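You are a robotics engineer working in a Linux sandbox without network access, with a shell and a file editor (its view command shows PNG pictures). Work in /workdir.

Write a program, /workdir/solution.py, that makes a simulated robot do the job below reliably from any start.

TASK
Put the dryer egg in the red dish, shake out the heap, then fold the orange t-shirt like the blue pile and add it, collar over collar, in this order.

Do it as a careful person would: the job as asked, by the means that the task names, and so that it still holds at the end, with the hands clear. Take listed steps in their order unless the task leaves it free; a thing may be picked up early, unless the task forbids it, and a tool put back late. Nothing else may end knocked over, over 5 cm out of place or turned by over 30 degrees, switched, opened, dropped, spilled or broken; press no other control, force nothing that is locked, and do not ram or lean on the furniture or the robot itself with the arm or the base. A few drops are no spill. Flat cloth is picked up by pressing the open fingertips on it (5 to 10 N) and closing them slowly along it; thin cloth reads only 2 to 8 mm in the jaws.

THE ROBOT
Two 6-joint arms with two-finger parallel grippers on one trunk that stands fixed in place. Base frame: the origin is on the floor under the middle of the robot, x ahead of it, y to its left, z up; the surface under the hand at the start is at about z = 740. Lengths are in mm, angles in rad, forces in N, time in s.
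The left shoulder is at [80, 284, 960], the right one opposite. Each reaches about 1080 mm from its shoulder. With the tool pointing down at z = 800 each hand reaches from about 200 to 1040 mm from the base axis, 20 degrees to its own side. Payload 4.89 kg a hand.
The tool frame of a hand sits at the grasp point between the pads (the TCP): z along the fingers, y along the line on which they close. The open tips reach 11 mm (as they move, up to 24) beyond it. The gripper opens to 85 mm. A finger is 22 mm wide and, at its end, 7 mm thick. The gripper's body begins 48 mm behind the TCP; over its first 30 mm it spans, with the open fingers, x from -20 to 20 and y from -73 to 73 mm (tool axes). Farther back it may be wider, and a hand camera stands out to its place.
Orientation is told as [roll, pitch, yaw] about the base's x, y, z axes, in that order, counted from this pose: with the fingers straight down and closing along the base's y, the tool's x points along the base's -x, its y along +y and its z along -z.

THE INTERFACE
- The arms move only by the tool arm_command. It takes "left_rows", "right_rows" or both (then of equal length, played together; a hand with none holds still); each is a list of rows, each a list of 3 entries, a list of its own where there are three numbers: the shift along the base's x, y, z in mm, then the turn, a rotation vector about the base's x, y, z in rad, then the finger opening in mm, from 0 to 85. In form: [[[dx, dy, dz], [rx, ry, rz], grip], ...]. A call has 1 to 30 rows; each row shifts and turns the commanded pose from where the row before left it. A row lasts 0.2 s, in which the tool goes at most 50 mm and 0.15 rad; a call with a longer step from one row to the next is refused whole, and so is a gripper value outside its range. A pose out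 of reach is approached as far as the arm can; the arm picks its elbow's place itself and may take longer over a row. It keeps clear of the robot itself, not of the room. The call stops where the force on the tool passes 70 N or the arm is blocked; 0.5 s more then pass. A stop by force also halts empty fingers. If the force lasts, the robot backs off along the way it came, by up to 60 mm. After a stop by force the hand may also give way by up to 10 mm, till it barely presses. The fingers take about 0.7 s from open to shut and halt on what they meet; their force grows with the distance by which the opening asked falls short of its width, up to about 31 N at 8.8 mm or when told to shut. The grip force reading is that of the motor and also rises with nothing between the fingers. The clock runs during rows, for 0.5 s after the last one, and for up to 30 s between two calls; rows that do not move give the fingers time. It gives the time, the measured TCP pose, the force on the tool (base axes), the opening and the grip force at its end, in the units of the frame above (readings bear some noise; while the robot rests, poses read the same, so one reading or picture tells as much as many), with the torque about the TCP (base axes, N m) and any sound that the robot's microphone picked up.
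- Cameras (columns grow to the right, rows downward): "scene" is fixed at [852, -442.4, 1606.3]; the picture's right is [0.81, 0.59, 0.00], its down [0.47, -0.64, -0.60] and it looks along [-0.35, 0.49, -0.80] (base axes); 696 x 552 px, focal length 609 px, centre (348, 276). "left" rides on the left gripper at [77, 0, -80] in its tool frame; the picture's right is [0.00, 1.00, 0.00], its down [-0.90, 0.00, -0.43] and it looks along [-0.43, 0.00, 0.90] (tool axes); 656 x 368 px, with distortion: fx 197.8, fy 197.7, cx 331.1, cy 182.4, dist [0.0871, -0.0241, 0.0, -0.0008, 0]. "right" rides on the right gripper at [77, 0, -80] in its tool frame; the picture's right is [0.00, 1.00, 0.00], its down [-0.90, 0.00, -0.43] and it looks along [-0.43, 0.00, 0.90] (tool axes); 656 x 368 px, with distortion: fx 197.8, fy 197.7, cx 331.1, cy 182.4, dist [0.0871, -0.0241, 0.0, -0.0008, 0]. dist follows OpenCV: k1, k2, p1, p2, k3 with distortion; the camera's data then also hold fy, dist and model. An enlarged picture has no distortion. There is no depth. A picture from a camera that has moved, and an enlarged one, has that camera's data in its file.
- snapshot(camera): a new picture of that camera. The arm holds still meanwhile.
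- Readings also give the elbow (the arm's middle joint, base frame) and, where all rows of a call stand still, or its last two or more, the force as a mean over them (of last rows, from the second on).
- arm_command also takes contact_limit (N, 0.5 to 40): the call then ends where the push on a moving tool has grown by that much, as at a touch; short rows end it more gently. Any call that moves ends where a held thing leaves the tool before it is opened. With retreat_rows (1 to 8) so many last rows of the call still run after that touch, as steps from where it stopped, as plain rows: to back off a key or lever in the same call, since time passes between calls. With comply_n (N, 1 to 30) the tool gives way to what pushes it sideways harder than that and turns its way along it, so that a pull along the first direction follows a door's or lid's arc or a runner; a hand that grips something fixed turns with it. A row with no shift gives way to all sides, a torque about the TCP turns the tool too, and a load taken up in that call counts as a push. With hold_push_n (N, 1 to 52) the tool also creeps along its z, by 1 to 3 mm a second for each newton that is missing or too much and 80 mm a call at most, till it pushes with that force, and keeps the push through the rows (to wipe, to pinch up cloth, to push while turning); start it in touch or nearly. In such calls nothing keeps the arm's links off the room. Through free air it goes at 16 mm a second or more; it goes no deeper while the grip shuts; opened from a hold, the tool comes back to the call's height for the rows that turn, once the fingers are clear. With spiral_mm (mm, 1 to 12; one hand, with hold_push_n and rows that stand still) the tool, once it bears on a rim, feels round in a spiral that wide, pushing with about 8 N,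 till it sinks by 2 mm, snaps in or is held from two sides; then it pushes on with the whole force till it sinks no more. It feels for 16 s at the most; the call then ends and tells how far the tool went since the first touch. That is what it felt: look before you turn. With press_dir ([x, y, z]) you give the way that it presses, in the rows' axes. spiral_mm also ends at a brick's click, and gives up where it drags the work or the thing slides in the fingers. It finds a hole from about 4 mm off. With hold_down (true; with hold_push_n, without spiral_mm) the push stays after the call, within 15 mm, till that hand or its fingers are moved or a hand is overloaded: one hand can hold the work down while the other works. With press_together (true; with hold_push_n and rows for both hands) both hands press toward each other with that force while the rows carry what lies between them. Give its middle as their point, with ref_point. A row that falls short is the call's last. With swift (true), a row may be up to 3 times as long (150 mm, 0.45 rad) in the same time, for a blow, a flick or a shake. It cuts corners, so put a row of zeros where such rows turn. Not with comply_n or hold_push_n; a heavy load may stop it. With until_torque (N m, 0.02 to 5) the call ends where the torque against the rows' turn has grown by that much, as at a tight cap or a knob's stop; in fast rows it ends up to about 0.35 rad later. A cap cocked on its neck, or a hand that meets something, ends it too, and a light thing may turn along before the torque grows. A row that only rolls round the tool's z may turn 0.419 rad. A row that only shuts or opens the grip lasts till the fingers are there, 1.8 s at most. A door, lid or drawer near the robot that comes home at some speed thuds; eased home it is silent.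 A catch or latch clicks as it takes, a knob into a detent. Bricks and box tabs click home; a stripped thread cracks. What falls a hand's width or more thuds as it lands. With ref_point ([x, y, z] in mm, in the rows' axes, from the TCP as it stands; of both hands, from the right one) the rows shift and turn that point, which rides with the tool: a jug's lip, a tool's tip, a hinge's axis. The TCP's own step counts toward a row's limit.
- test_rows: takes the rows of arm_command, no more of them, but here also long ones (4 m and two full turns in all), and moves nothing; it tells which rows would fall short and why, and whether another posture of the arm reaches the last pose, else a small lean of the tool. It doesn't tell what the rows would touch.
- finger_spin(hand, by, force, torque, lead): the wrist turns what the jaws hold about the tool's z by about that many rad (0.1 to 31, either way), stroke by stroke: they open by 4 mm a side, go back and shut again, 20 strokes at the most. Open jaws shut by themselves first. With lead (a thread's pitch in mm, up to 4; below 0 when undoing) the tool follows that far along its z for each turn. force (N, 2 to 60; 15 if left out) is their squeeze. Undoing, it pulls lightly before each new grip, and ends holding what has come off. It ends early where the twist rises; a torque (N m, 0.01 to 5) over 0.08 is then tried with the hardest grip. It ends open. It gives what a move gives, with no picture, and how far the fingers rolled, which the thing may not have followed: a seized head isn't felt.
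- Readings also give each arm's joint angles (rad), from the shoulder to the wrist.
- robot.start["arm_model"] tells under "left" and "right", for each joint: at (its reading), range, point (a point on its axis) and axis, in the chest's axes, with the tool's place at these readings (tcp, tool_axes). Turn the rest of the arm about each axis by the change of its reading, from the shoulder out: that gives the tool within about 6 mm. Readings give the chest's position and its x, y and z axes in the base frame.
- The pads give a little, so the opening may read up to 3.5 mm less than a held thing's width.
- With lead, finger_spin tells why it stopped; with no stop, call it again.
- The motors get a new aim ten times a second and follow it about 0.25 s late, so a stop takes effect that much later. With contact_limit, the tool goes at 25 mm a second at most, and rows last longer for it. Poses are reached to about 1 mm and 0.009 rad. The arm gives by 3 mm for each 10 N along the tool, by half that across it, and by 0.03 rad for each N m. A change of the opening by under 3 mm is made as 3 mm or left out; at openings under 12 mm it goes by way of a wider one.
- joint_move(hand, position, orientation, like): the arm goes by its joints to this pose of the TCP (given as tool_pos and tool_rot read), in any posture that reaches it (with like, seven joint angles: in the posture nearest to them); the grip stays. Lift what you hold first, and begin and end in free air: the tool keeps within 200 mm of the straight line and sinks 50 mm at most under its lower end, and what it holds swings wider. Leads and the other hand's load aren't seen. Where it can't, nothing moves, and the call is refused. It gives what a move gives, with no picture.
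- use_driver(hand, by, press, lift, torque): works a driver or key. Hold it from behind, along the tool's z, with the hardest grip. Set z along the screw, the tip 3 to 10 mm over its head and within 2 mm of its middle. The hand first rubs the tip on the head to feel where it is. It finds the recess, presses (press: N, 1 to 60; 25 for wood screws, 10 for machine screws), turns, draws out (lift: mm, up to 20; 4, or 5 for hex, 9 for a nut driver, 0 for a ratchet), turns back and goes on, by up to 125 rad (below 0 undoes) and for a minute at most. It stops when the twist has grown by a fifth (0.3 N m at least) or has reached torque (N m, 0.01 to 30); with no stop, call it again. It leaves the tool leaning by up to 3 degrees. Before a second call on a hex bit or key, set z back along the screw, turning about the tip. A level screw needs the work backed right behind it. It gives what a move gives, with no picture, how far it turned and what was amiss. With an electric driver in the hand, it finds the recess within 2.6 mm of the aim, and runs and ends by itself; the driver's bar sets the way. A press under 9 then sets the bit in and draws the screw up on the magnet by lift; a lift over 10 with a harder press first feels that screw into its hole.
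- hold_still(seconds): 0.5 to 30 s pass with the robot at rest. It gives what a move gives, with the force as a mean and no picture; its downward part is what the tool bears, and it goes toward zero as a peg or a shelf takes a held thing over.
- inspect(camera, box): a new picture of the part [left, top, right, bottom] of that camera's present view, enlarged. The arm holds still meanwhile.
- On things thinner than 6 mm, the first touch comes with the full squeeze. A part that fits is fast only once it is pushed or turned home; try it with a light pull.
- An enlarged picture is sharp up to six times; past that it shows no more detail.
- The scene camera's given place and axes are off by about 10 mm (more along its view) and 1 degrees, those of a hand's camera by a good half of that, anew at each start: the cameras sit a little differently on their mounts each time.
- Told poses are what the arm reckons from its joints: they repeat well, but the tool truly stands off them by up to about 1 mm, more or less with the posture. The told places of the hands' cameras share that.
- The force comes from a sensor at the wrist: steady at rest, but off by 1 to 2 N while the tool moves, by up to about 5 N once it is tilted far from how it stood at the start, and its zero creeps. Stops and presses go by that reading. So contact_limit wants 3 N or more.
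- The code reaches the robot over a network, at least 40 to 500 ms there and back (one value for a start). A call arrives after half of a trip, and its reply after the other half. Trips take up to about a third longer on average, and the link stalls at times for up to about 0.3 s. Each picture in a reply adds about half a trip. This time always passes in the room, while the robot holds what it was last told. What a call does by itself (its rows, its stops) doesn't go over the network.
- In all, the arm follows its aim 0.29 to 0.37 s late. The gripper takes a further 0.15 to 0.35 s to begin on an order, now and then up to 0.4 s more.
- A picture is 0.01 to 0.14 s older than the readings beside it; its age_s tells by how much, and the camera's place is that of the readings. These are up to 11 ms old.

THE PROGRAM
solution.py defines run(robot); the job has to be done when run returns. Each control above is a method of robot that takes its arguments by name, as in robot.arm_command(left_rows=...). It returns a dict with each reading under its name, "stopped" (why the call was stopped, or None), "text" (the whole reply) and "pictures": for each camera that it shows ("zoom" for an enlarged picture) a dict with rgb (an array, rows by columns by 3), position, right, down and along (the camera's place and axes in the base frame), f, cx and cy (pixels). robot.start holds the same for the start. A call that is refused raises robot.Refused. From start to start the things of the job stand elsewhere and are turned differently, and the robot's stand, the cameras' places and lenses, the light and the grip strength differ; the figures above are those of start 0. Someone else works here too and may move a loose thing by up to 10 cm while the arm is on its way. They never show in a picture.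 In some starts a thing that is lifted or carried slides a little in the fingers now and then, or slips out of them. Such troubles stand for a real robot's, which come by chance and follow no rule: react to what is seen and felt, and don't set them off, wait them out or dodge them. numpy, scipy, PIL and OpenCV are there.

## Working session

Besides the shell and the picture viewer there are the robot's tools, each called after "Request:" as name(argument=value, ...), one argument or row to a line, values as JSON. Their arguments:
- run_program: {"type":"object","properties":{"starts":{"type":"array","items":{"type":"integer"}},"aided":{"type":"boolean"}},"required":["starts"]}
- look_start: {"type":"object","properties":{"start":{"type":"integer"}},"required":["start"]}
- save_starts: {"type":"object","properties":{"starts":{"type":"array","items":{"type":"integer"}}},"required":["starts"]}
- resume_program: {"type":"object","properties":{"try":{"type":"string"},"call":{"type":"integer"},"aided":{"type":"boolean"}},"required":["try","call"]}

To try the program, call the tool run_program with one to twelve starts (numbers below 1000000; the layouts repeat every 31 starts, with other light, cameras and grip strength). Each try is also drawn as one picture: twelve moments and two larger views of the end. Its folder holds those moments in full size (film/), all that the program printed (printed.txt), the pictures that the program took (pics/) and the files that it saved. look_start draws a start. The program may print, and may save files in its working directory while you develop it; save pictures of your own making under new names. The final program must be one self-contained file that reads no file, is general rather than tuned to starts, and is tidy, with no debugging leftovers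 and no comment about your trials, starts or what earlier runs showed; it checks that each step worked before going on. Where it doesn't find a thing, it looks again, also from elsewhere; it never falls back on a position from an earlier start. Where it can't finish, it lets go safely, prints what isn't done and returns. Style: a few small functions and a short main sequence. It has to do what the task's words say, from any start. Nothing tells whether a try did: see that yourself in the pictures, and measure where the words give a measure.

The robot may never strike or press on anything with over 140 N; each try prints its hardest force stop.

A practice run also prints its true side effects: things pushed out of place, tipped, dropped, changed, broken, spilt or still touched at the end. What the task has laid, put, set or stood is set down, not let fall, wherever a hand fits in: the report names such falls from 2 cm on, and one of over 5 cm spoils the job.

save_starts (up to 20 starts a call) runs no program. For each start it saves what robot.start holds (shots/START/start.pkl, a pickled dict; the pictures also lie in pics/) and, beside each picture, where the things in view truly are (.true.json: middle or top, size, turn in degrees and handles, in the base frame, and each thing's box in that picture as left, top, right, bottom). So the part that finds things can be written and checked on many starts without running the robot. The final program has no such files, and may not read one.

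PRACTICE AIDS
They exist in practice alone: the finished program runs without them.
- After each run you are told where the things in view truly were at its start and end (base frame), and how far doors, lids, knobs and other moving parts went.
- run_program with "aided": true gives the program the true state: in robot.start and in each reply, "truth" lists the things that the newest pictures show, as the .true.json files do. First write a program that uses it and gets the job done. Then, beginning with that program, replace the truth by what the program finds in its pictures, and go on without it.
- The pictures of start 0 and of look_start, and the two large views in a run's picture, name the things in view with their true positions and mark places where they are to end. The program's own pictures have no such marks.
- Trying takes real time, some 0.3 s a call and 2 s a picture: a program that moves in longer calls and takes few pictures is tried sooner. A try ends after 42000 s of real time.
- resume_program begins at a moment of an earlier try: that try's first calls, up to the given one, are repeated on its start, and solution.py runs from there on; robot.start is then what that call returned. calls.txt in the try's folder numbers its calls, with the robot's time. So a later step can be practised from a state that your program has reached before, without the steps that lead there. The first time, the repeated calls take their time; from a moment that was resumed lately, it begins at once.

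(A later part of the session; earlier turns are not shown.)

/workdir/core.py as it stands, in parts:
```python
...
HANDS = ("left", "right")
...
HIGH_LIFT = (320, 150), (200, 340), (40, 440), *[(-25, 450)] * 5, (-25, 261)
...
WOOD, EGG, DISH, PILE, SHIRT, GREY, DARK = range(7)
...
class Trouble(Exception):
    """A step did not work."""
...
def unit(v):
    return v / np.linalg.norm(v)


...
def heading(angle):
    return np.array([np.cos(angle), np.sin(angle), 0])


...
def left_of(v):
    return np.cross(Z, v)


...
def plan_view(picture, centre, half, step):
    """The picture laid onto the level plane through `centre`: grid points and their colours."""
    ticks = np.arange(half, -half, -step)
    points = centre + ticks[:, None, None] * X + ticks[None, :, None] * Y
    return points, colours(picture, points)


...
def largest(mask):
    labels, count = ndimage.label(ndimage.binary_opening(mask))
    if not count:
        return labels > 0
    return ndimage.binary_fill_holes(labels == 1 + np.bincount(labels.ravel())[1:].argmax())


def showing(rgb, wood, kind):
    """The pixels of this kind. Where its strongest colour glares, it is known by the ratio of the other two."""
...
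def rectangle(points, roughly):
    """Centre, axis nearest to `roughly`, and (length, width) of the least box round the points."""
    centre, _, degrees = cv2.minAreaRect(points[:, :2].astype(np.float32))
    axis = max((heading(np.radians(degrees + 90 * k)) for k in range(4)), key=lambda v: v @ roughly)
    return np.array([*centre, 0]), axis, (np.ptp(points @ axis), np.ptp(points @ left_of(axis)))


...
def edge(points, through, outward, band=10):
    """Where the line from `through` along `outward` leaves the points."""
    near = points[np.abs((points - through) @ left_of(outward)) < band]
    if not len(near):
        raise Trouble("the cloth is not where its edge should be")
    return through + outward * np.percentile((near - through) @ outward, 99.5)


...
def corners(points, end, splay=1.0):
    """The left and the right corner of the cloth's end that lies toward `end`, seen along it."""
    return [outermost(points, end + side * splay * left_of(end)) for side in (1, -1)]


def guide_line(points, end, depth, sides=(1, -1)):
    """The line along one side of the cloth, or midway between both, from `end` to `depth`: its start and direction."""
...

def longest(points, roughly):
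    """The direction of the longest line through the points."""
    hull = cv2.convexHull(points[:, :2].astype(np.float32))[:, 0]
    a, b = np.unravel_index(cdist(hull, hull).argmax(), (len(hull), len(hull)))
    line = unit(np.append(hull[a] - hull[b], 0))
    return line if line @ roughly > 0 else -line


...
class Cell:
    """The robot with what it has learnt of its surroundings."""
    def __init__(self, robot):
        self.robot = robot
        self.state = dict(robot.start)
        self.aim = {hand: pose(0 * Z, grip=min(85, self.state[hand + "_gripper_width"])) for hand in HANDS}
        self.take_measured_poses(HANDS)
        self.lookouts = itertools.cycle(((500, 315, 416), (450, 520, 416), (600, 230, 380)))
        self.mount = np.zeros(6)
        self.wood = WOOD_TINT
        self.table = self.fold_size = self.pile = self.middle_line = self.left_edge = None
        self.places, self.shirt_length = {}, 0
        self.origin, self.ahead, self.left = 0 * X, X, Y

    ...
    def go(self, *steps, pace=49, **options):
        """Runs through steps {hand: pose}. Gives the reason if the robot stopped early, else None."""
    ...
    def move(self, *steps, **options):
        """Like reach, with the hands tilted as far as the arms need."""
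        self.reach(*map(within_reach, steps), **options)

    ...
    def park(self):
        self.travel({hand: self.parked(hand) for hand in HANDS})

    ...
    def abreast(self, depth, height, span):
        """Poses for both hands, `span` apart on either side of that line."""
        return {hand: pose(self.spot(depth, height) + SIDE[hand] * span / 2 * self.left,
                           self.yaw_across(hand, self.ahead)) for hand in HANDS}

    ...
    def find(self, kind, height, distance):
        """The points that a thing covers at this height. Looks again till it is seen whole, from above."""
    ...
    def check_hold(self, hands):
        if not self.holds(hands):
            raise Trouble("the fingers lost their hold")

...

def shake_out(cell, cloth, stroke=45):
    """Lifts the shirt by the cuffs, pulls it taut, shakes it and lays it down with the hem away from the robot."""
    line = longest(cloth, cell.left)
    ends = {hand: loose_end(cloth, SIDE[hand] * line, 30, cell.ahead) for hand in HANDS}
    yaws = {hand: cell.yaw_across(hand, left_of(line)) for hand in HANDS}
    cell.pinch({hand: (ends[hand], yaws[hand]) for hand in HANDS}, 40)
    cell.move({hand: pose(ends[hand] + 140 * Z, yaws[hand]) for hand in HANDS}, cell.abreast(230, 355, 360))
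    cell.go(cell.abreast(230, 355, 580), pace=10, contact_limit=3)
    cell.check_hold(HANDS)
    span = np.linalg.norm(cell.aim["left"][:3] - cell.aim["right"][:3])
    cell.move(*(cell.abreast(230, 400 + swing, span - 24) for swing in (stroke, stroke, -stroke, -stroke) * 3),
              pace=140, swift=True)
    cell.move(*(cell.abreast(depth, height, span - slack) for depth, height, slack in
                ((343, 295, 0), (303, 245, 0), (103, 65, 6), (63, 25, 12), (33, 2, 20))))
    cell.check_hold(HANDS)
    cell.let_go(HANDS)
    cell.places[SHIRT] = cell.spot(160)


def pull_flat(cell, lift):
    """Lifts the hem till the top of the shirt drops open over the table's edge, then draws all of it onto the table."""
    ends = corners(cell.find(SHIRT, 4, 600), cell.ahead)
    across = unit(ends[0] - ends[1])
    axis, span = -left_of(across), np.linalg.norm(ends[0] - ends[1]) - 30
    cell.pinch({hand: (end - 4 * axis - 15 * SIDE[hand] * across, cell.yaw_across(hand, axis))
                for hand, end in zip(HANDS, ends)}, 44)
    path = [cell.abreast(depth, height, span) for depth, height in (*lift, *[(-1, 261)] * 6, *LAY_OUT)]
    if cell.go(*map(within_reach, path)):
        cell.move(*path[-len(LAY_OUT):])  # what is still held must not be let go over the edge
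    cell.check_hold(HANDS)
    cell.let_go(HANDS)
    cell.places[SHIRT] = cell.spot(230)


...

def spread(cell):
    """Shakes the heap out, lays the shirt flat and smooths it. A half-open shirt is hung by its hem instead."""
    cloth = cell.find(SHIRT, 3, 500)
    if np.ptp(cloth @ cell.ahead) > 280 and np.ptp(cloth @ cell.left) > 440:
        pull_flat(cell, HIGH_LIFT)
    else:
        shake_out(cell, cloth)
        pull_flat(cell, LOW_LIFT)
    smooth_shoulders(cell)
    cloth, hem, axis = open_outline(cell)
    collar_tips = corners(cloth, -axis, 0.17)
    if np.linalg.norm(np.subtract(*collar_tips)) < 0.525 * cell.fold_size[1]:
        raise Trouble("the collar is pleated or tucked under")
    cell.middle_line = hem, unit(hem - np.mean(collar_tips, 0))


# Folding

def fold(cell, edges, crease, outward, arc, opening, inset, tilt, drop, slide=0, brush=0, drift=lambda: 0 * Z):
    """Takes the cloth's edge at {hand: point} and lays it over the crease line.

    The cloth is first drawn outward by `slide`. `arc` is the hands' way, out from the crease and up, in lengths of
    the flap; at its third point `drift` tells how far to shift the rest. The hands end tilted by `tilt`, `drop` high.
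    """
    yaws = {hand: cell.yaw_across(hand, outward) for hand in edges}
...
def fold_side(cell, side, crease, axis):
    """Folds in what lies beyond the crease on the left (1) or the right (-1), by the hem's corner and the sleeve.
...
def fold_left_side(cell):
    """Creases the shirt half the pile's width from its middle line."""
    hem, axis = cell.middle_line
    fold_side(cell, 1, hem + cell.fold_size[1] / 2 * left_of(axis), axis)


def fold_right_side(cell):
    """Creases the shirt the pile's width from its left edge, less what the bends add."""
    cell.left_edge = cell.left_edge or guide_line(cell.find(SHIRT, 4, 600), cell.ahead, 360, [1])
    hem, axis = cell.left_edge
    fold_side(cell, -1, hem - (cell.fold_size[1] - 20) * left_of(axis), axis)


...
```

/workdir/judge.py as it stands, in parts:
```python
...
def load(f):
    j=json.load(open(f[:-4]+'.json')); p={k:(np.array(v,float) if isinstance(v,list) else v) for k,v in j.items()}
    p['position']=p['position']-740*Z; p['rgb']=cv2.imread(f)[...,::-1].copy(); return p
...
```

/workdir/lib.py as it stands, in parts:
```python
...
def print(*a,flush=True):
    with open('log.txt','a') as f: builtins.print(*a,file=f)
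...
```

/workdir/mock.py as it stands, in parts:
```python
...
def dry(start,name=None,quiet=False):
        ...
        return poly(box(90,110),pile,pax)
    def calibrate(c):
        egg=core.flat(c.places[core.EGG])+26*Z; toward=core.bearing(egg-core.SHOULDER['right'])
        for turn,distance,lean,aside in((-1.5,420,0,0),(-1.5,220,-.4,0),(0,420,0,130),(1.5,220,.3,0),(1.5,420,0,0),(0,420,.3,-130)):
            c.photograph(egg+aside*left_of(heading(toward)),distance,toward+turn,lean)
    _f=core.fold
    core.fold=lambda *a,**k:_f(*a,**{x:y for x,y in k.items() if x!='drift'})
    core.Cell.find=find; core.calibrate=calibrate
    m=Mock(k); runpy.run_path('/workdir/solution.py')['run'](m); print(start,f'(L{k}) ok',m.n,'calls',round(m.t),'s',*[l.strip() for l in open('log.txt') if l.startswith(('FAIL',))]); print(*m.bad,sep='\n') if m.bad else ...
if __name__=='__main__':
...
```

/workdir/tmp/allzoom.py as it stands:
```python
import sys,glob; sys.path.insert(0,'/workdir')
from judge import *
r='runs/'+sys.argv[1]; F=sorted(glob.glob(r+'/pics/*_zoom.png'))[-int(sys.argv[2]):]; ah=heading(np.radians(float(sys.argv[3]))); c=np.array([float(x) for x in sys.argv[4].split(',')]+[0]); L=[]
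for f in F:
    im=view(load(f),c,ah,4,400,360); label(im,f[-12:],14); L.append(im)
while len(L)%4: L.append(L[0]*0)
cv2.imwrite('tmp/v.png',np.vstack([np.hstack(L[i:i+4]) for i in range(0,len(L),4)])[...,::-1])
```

View /workdir/tmp/v.png

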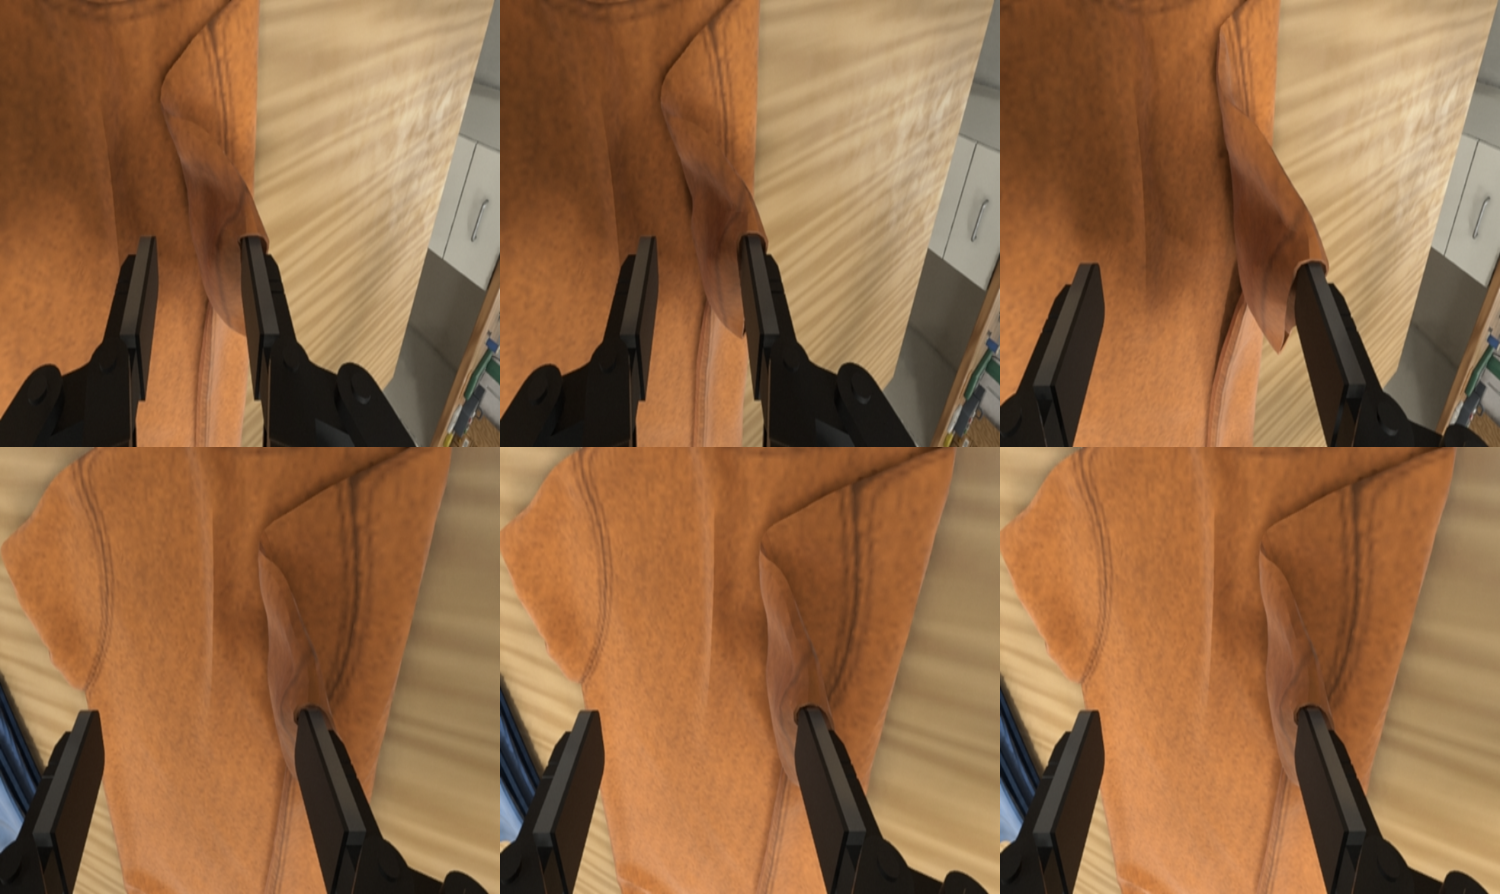

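```bash
cd /workdir && python - <<'E'
s=open('core.py').read()
def rep(a,b):
    global s
    assert s.count(a)==1,a
    s=s.replace(a,b)
rep('''def longest(points, roughly):''','''def waviness(points, start, axis, depth):
    """How far the cloth's left side strays from a line along it."""
    marks = np.linspace(start - 40 * axis, start - depth * axis, 12)
    return max(np.linalg.norm(edge(points, mark, left_of(axis)) - mark) for mark in marks)


def longest(points, roughly):''')
rep('''def shake_out(cell, cloth, stroke=45):''','''def pull_taut(cell, depth, height, most):
    """Parts the hands till the cloth between them is taut. Tells how far apart they are then."""
    cell.go(cell.abreast(depth, height, most), pace=10, contact_limit=3)
    cell.check_hold(HANDS)
    return np.linalg.norm(cell.aim["left"][:3] - cell.aim["right"][:3])


def shake_out(cell, cloth, stroke=45):''')
rep('''    cell.go(cell.abreast(230, 355, 580), pace=10, contact_limit=3)
    cell.check_hold(HANDS)
    span = np.linalg.norm(cell.aim["left"][:3] - cell.aim["right"][:3])
''','''    span = pull_taut(cell, 230, 355, 580)
''')
rep('''                for hand, end in zip(HANDS, ends)}, 44)
''','''                for hand, end in zip(HANDS, ends)}, 44)
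    if span < 1.3 * cell.fold_size[1]:  # the hem is pleated
        cell.move(cell.abreast(*lift[0], span))
        span = pull_taut(cell, *lift[0], 1.7 * cell.fold_size[1]) - 15
''')
rep('''def spread(cell):
''','''def spread(cell, half_open=False):
''')
rep('''    if np.ptp(cloth @ cell.ahead) > 280 and np.ptp(cloth @ cell.left) > 440:
''','''    if half_open or (np.ptp(cloth @ cell.ahead) > 280 and np.ptp(cloth @ cell.left) > 440):
''')
rep('''    """Creases the shirt half the pile's width from its middle line."""
    hem, axis = cell.middle_line
    fold_side(cell, 1, hem + cell.fold_size[1] / 2 * left_of(axis), axis)
''','''    """Creases the shirt half the pile's width from its middle line. If that crumples it, it is spread anew."""
    if not cell.middle_line:
        spread(cell, half_open=True)
    hem, axis = cell.middle_line
    fold_side(cell, 1, hem + cell.fold_size[1] / 2 * left_of(axis), axis)
    cloth = cell.find(SHIRT, 4, 600)
    cell.left_edge = guide_line(cloth, cell.ahead, 360, [1])
    if waviness(cloth, *cell.left_edge, 360) > 25:
        cell.middle_line = None
        raise Trouble("the left side is crumpled")
''')
rep('''    cell.left_edge = cell.left_edge or guide_line(cell.find(SHIRT, 4, 600), cell.ahead, 360, [1])
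''','')
open('core.py','w').write(s)
drv=s+'''

_w, _t = waviness, pull_taut
def waviness(*a):
    v = _w(*a); print("waviness", round(v, 1)); return v
def pull_taut(cell, *a):
    v = _t(cell, *a); print("taut", round(v), a, cell.state["stopped"], cell.state["left_force"], cell.state["right_force"]); return v
def run(robot):
    cell = Cell(robot)
    for step in (survey, calibrate, choose_work_area):
        step(cell)
    cloth = cell.find(SHIRT, 4, 600)
    waviness(cloth, *guide_line(cloth, cell.ahead, 360, [1]), 360)
    print(all(map(cell.persist, (fold_left_side, fold_right_side, fold_in_half, check_fold, add_to_pile, check_pile))))
    cell.park()
'''
open('solution.py','w').write(drv)
E
python -c "import solution"
```

```text
(no output)
```

Request:
resume_program(
  try="089_start635",
  call=134,
)

```text
start 635: the program ran to its end; ended at 475 s after 109 calls; force stops 0; side effects: none; picture: runs/093_start635/film.png
truly, at the start (base frame, mm): dryer egg middle [484.0, -159.0, 761.0], turned -177.0 degrees; egg dish top [453.0, -368.0, 745.0], turned -91.0 degrees; orange t-shirt middle [650.0, 326.0, 770.0], its own corners (two of the hem, then the upper outer ends) [[616.0, 323.0, 748.0], [639.0, 310.0, 741.0], [685.0, 228.0, 741.0], [648.0, 430.0, 742.0]], the middle of its top edge [696.0, 332.0, 742.0], 21% lying open; folded blue t-shirt middle [673.0, -361.0, 771.0], turned -73.0 degrees; folded blue t-shirt middle [671.0, -353.0, 750.0], turned -76.0 degrees; red dish middle [453.0, -368.0, 755.0], turned -91.0 degrees
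truly, at the end (base frame, mm): dryer egg middle [457.0, -368.0, 766.0], turned -139.0 degrees; egg dish top [453.0, -368.0, 745.0], turned -91.0 degrees; orange t-shirt middle [574.0, 20.0, 745.0], its own corners (two of the hem, then the upper outer ends) [[779.0, 76.0, 763.0], [800.0, -121.0, 750.0], [443.0, -144.0, 742.0], [434.0, 160.0, 761.0]], the middle of its top edge [379.0, 27.0, 742.0], 80% lying open; red dish middle [453.0, -368.0, 755.0], turned -91.0 degrees
waviness 34.9
taut 225 (320, 150, np.float64(302.3023259285379)) stopped in row 3 (left hand): the force on the tool changed by as much as was asked; the commanded pose now lies on the row's line, as far along as the tool got [0.5, -3.2, -0.6] [-0.3, 2.3, -0.4]
fold_left_side: the shirt does not lie flat
taut 231 (320, 150, np.float64(302.3023259285379)) stopped in row 3 (right hand): the force on the tool changed by as much as was asked; the commanded pose now lies on the row's line, as far along as the tool got [0.1, -3.1, -0.3] [0.1, 2.0, -0.7]
fold_left_side: the shirt does not lie flat
taut 234 (320, 150, np.float64(302.3023259285379)) stopped in row 3 (right hand): the force on the tool changed by as much as was asked; the commanded pose now lies on the row's line, as far along as the tool got [0.6, -2.8, -0.3] [-0.5, 2.6, -0.8]
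fold_left_side: the shirt does not lie flat
taut 233 (320, 150, np.float64(302.3023259285379)) stopped in row 3 (left hand): the force on the tool changed by as much as was asked; the commanded pose now lies on the row's line, as far along as the tool got [0.2, -2.0, -0.7] [-0.3, 1.9, -0.5]
fold_left_side: the shirt does not lie flat
False
```

```bash
cd /workdir && cp solution.py tmp/recover_driver.py && cp tmp/sol_088.py solution.py && ls runs | tail -1 && python tmp/allzoom.py 093_start635 16 0 600,-20
```

```text
093_start635
```

View /workdir/tmp/v.png

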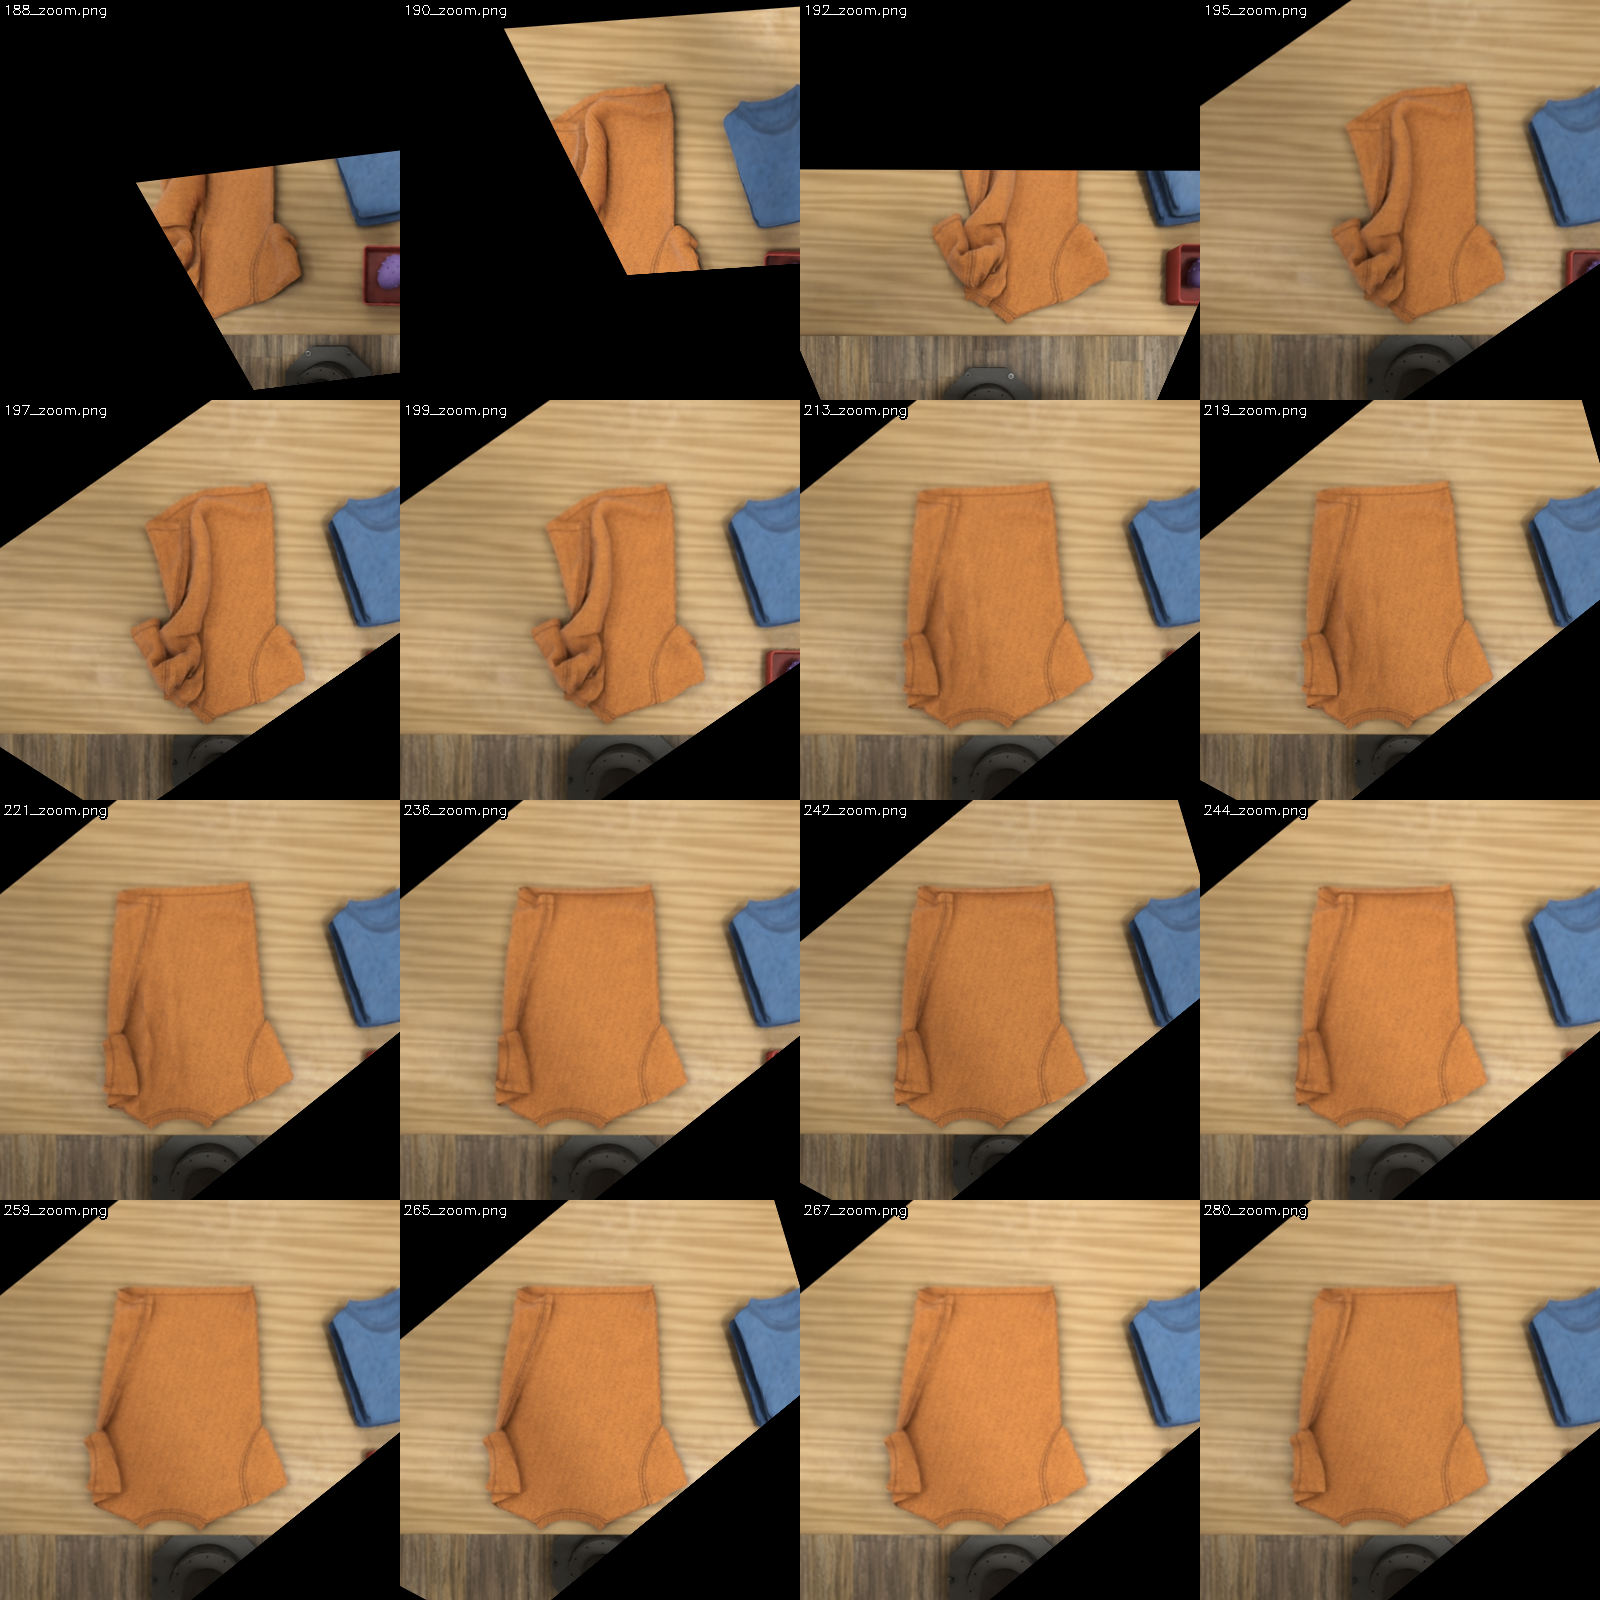

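```bash
cd /workdir && python - <<'E'
s=open('tmp/sol_088.py').read()
def rep(a,b):
    global s
    assert s.count(a)==1,a
    s=s.replace(a,b)
rep('''def longest(points, roughly):''','''def waviness(points, start, axis, depth):
    """How far the cloth's left side strays from a line along it."""
    marks = np.linspace(start - 40 * axis, start - depth * axis, 12)
    return max(np.linalg.norm(edge(points, mark, left_of(axis)) - mark) for mark in marks)


def longest(points, roughly):''')
rep('''        self.places, self.shirt_length = {}, 0
''','''        self.places, self.shirt_length, self.hem_width = {}, 0, 0
''')
rep('''    cell.middle_line = hem, unit(hem - np.mean(collar_tips, 0))
''','''    cell.middle_line = hem, unit(hem - np.mean(collar_tips, 0))
    cell.hem_width = np.linalg.norm(np.subtract(*corners(cloth, axis)))


def hang_smooth(cell):
    """Hangs the partly folded shirt by its hem, lays it out again and finds its middle line anew."""
    pull_flat(cell, HIGH_LIFT)
    cloth = cell.find(SHIRT, 4, 600)
    hem = corners(cloth, cell.ahead)[1] + cell.hem_width / 2 * cell.left
    cell.middle_line = hem, unit(hem - np.mean(corners(cloth, -cell.ahead, 0.17), 0))
''')
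rep('''    """Creases the shirt half the pile's width from its middle line."""
    hem, axis = cell.middle_line
    fold_side(cell, 1, hem + cell.fold_size[1] / 2 * left_of(axis), axis)
''','''    """Creases the shirt half the pile's width from its middle line. If that crumples it, the next try smooths it."""
    if not cell.middle_line:
        hang_smooth(cell)
    hem, axis = cell.middle_line
    fold_side(cell, 1, hem + cell.fold_size[1] / 2 * left_of(axis), axis)
    cloth = cell.find(SHIRT, 4, 600)
    cell.left_edge = guide_line(cloth, cell.ahead, 360, [1])
    if waviness(cloth, *cell.left_edge, 360) > 22:
        cell.middle_line = None
        raise Trouble("the left side is crumpled")
''')
rep('''    cell.left_edge = cell.left_edge or guide_line(cell.find(SHIRT, 4, 600), cell.ahead, 360, [1])
''','')
open('core.py','w').write(s)
drv=s+'''

_w = waviness
def waviness(*a):
    v = _w(*a); print("waviness", round(v, 1)); return v
def run(robot):
    cell = Cell(robot)
    for step in (survey, calibrate, choose_work_area):
        step(cell)
    cell.hem_width = 310
    print(all(map(cell.persist, (fold_left_side, fold_right_side, fold_in_half, check_fold, add_to_pile, check_pile))))
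    cell.park()
'''
open('solution.py','w').write(drv)
E
python -c "import solution"; awk 'length>120' core.py
```

```text
(no output)
```

Request:
resume_program(
  try="089_start635",
  call=134,
)

```text
start 635: the program ran to its end; ended at 440 s after 91 calls; force stops 0; side effects: none; picture: runs/094_start635/film.png
truly, at the start (base frame, mm): dryer egg middle [484.0, -159.0, 761.0], turned -177.0 degrees; egg dish top [453.0, -368.0, 745.0], turned -91.0 degrees; orange t-shirt middle [650.0, 326.0, 770.0], its own corners (two of the hem, then the upper outer ends) [[616.0, 323.0, 748.0], [639.0, 310.0, 741.0], [685.0, 228.0, 741.0], [648.0, 430.0, 742.0]], the middle of its top edge [696.0, 332.0, 742.0], 21% lying open; folded blue t-shirt middle [673.0, -361.0, 771.0], turned -73.0 degrees; folded blue t-shirt middle [671.0, -353.0, 750.0], turned -76.0 degrees; red dish middle [453.0, -368.0, 755.0], turned -91.0 degrees
truly, at the end (base frame, mm): dryer egg middle [457.0, -368.0, 766.0], turned -139.0 degrees; egg dish top [453.0, -368.0, 745.0], turned -91.0 degrees; orange t-shirt middle [657.0, -360.0, 796.0], its own corners (two of the hem, then the upper outer ends) [[733.0, -331.0, 792.0], [751.0, -342.0, 798.0], [637.0, -343.0, 791.0], [719.0, -365.0, 805.0]], the middle of its top edge [758.0, -349.0, 800.0], 24% lying open; red dish middle [453.0, -368.0, 755.0], turned -91.0 degrees
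waviness 3.8
True
```

```bash
cd /workdir && cp solution.py tmp/recover_driver.py && cp tmp/sol_088.py solution.py && ls runs | tail -1 && python judge.py '094_*' 300 4 b;  python tmp/allzoom.py 094_start635 16 0 600,-80
```

```text
094_start635
094_start635 pile 221x179 -11x+6 +7d fill 0.87 F-5 N+2 L+10 R-5 stick [17, 1, 4, 8] waviness 3.8
True
```

View /workdir/tmp/v.png

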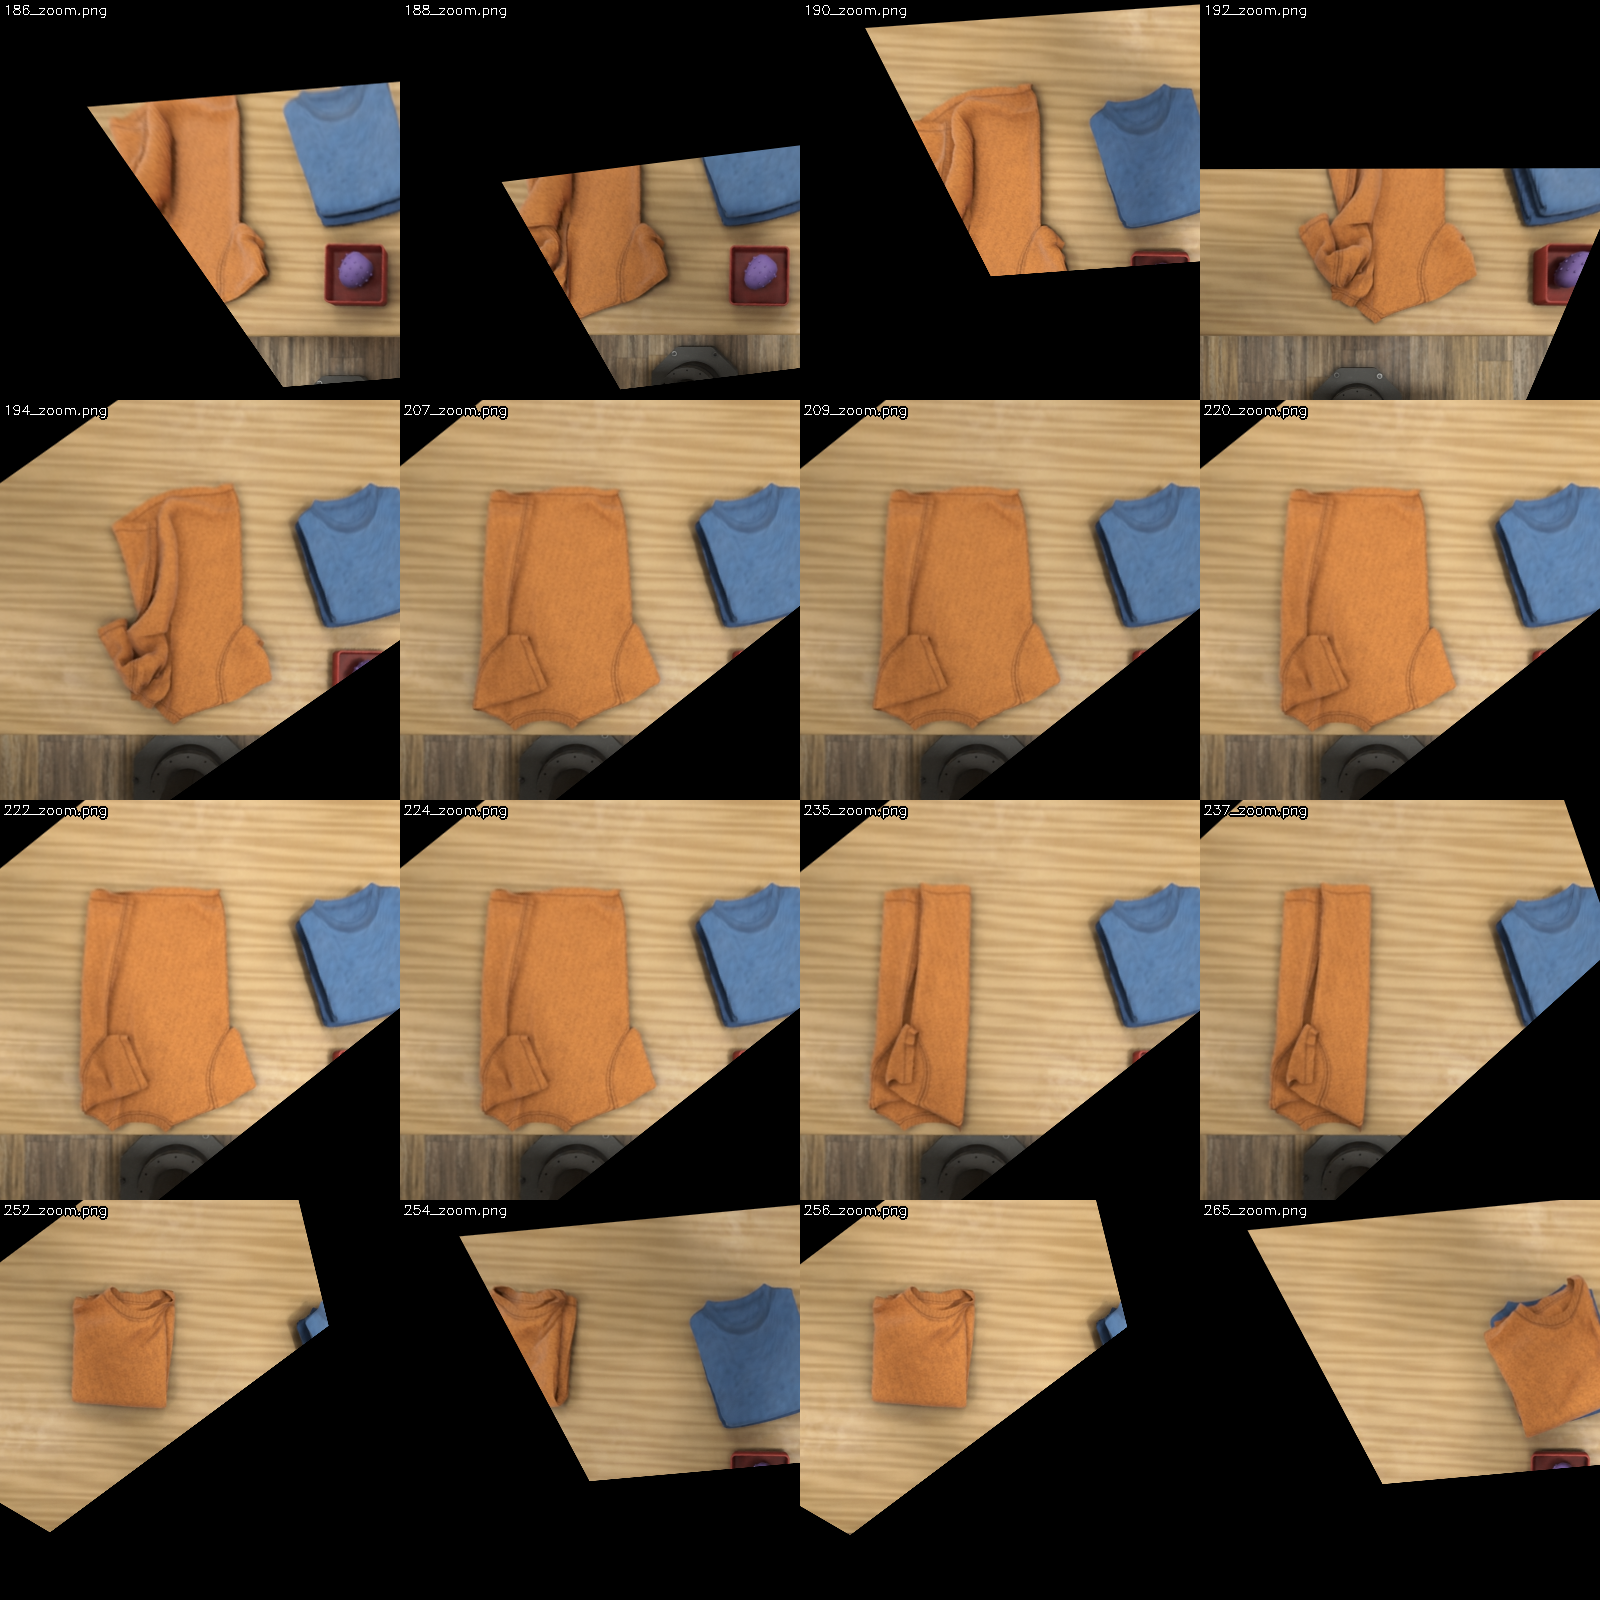

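```bash
cd /workdir && cp core.py solution.py && cp core.py tmp/sol_095.py && python -c "import solution" && diff tmp/sol_088.py solution.py; cat > tmp/wavy.py <<'E'
import sys,glob; sys.path.insert(0,'/workdir')
from judge import *
for r in sorted(glob.glob('runs/'+sys.argv[1])):
    F=sorted(glob.glob(r+'/pics/*.png')); k=max(i for i,f in enumerate(F) if f.endswith('_right.png')); out=[]
    for f in F[k-5:k-2]:
        p=load(f); c=p['position']+p['along']*(4-p['position'][2])/p['along'][2]; G,rgb=plan_view(p,c,420,1.5)
        C=G[largest(ndimage.binary_closing(showing(rgb,W,SHIRT),iterations=2))]
        ah=rectangle(C,heading(0.3))[1]
        out.append((round(waviness(C,*guide_line(C,ah,360,[1]),360),1),round(np.ptp(C@left_of(ah)))))
    print(r[5:],[(float(a),b) for a,b in out])
E
```

```text
279a280,285
> def waviness(points, start, axis, depth):
>     """How far the cloth's left side strays from a line along it."""
>     marks = np.linspace(start - 40 * axis, start - depth * axis, 12)
>     return max(np.linalg.norm(edge(points, mark, left_of(axis)) - mark) for mark in marks)
> 
> 
326c332
<         self.places, self.shirt_length = {}, 0
---
>         self.places, self.shirt_length, self.hem_width = {}, 0, 0
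735a742,750
>     cell.hem_width = np.linalg.norm(np.subtract(*corners(cloth, axis)))
> 
> 
> def hang_smooth(cell):
>     """Hangs the partly folded shirt by its hem, lays it out again and finds its middle line anew."""
>     pull_flat(cell, HIGH_LIFT)
>     cloth = cell.find(SHIRT, 4, 600)
>     hem = corners(cloth, cell.ahead)[1] + cell.hem_width / 2 * cell.left
>     cell.middle_line = hem, unit(hem - np.mean(corners(cloth, -cell.ahead, 0.17), 0))
793c808,810
<     """Creases the shirt half the pile's width from its middle line."""
---
>     """Creases the shirt half the pile's width from its middle line. If that crumples it, the next try smooths it."""
>     if not cell.middle_line:
>         hang_smooth(cell)
795a813,817
>     cloth = cell.find(SHIRT, 4, 600)
>     cell.left_edge = guide_line(cloth, cell.ahead, 360, [1])
>     if waviness(cloth, *cell.left_edge, 360) > 22:
>         cell.middle_line = None
>         raise Trouble("the left side is crumpled")
800d821
<     cell.left_edge = cell.left_edge or guide_line(cell.find(SHIRT, 4, 600), cell.ahead, 360, [1])
```

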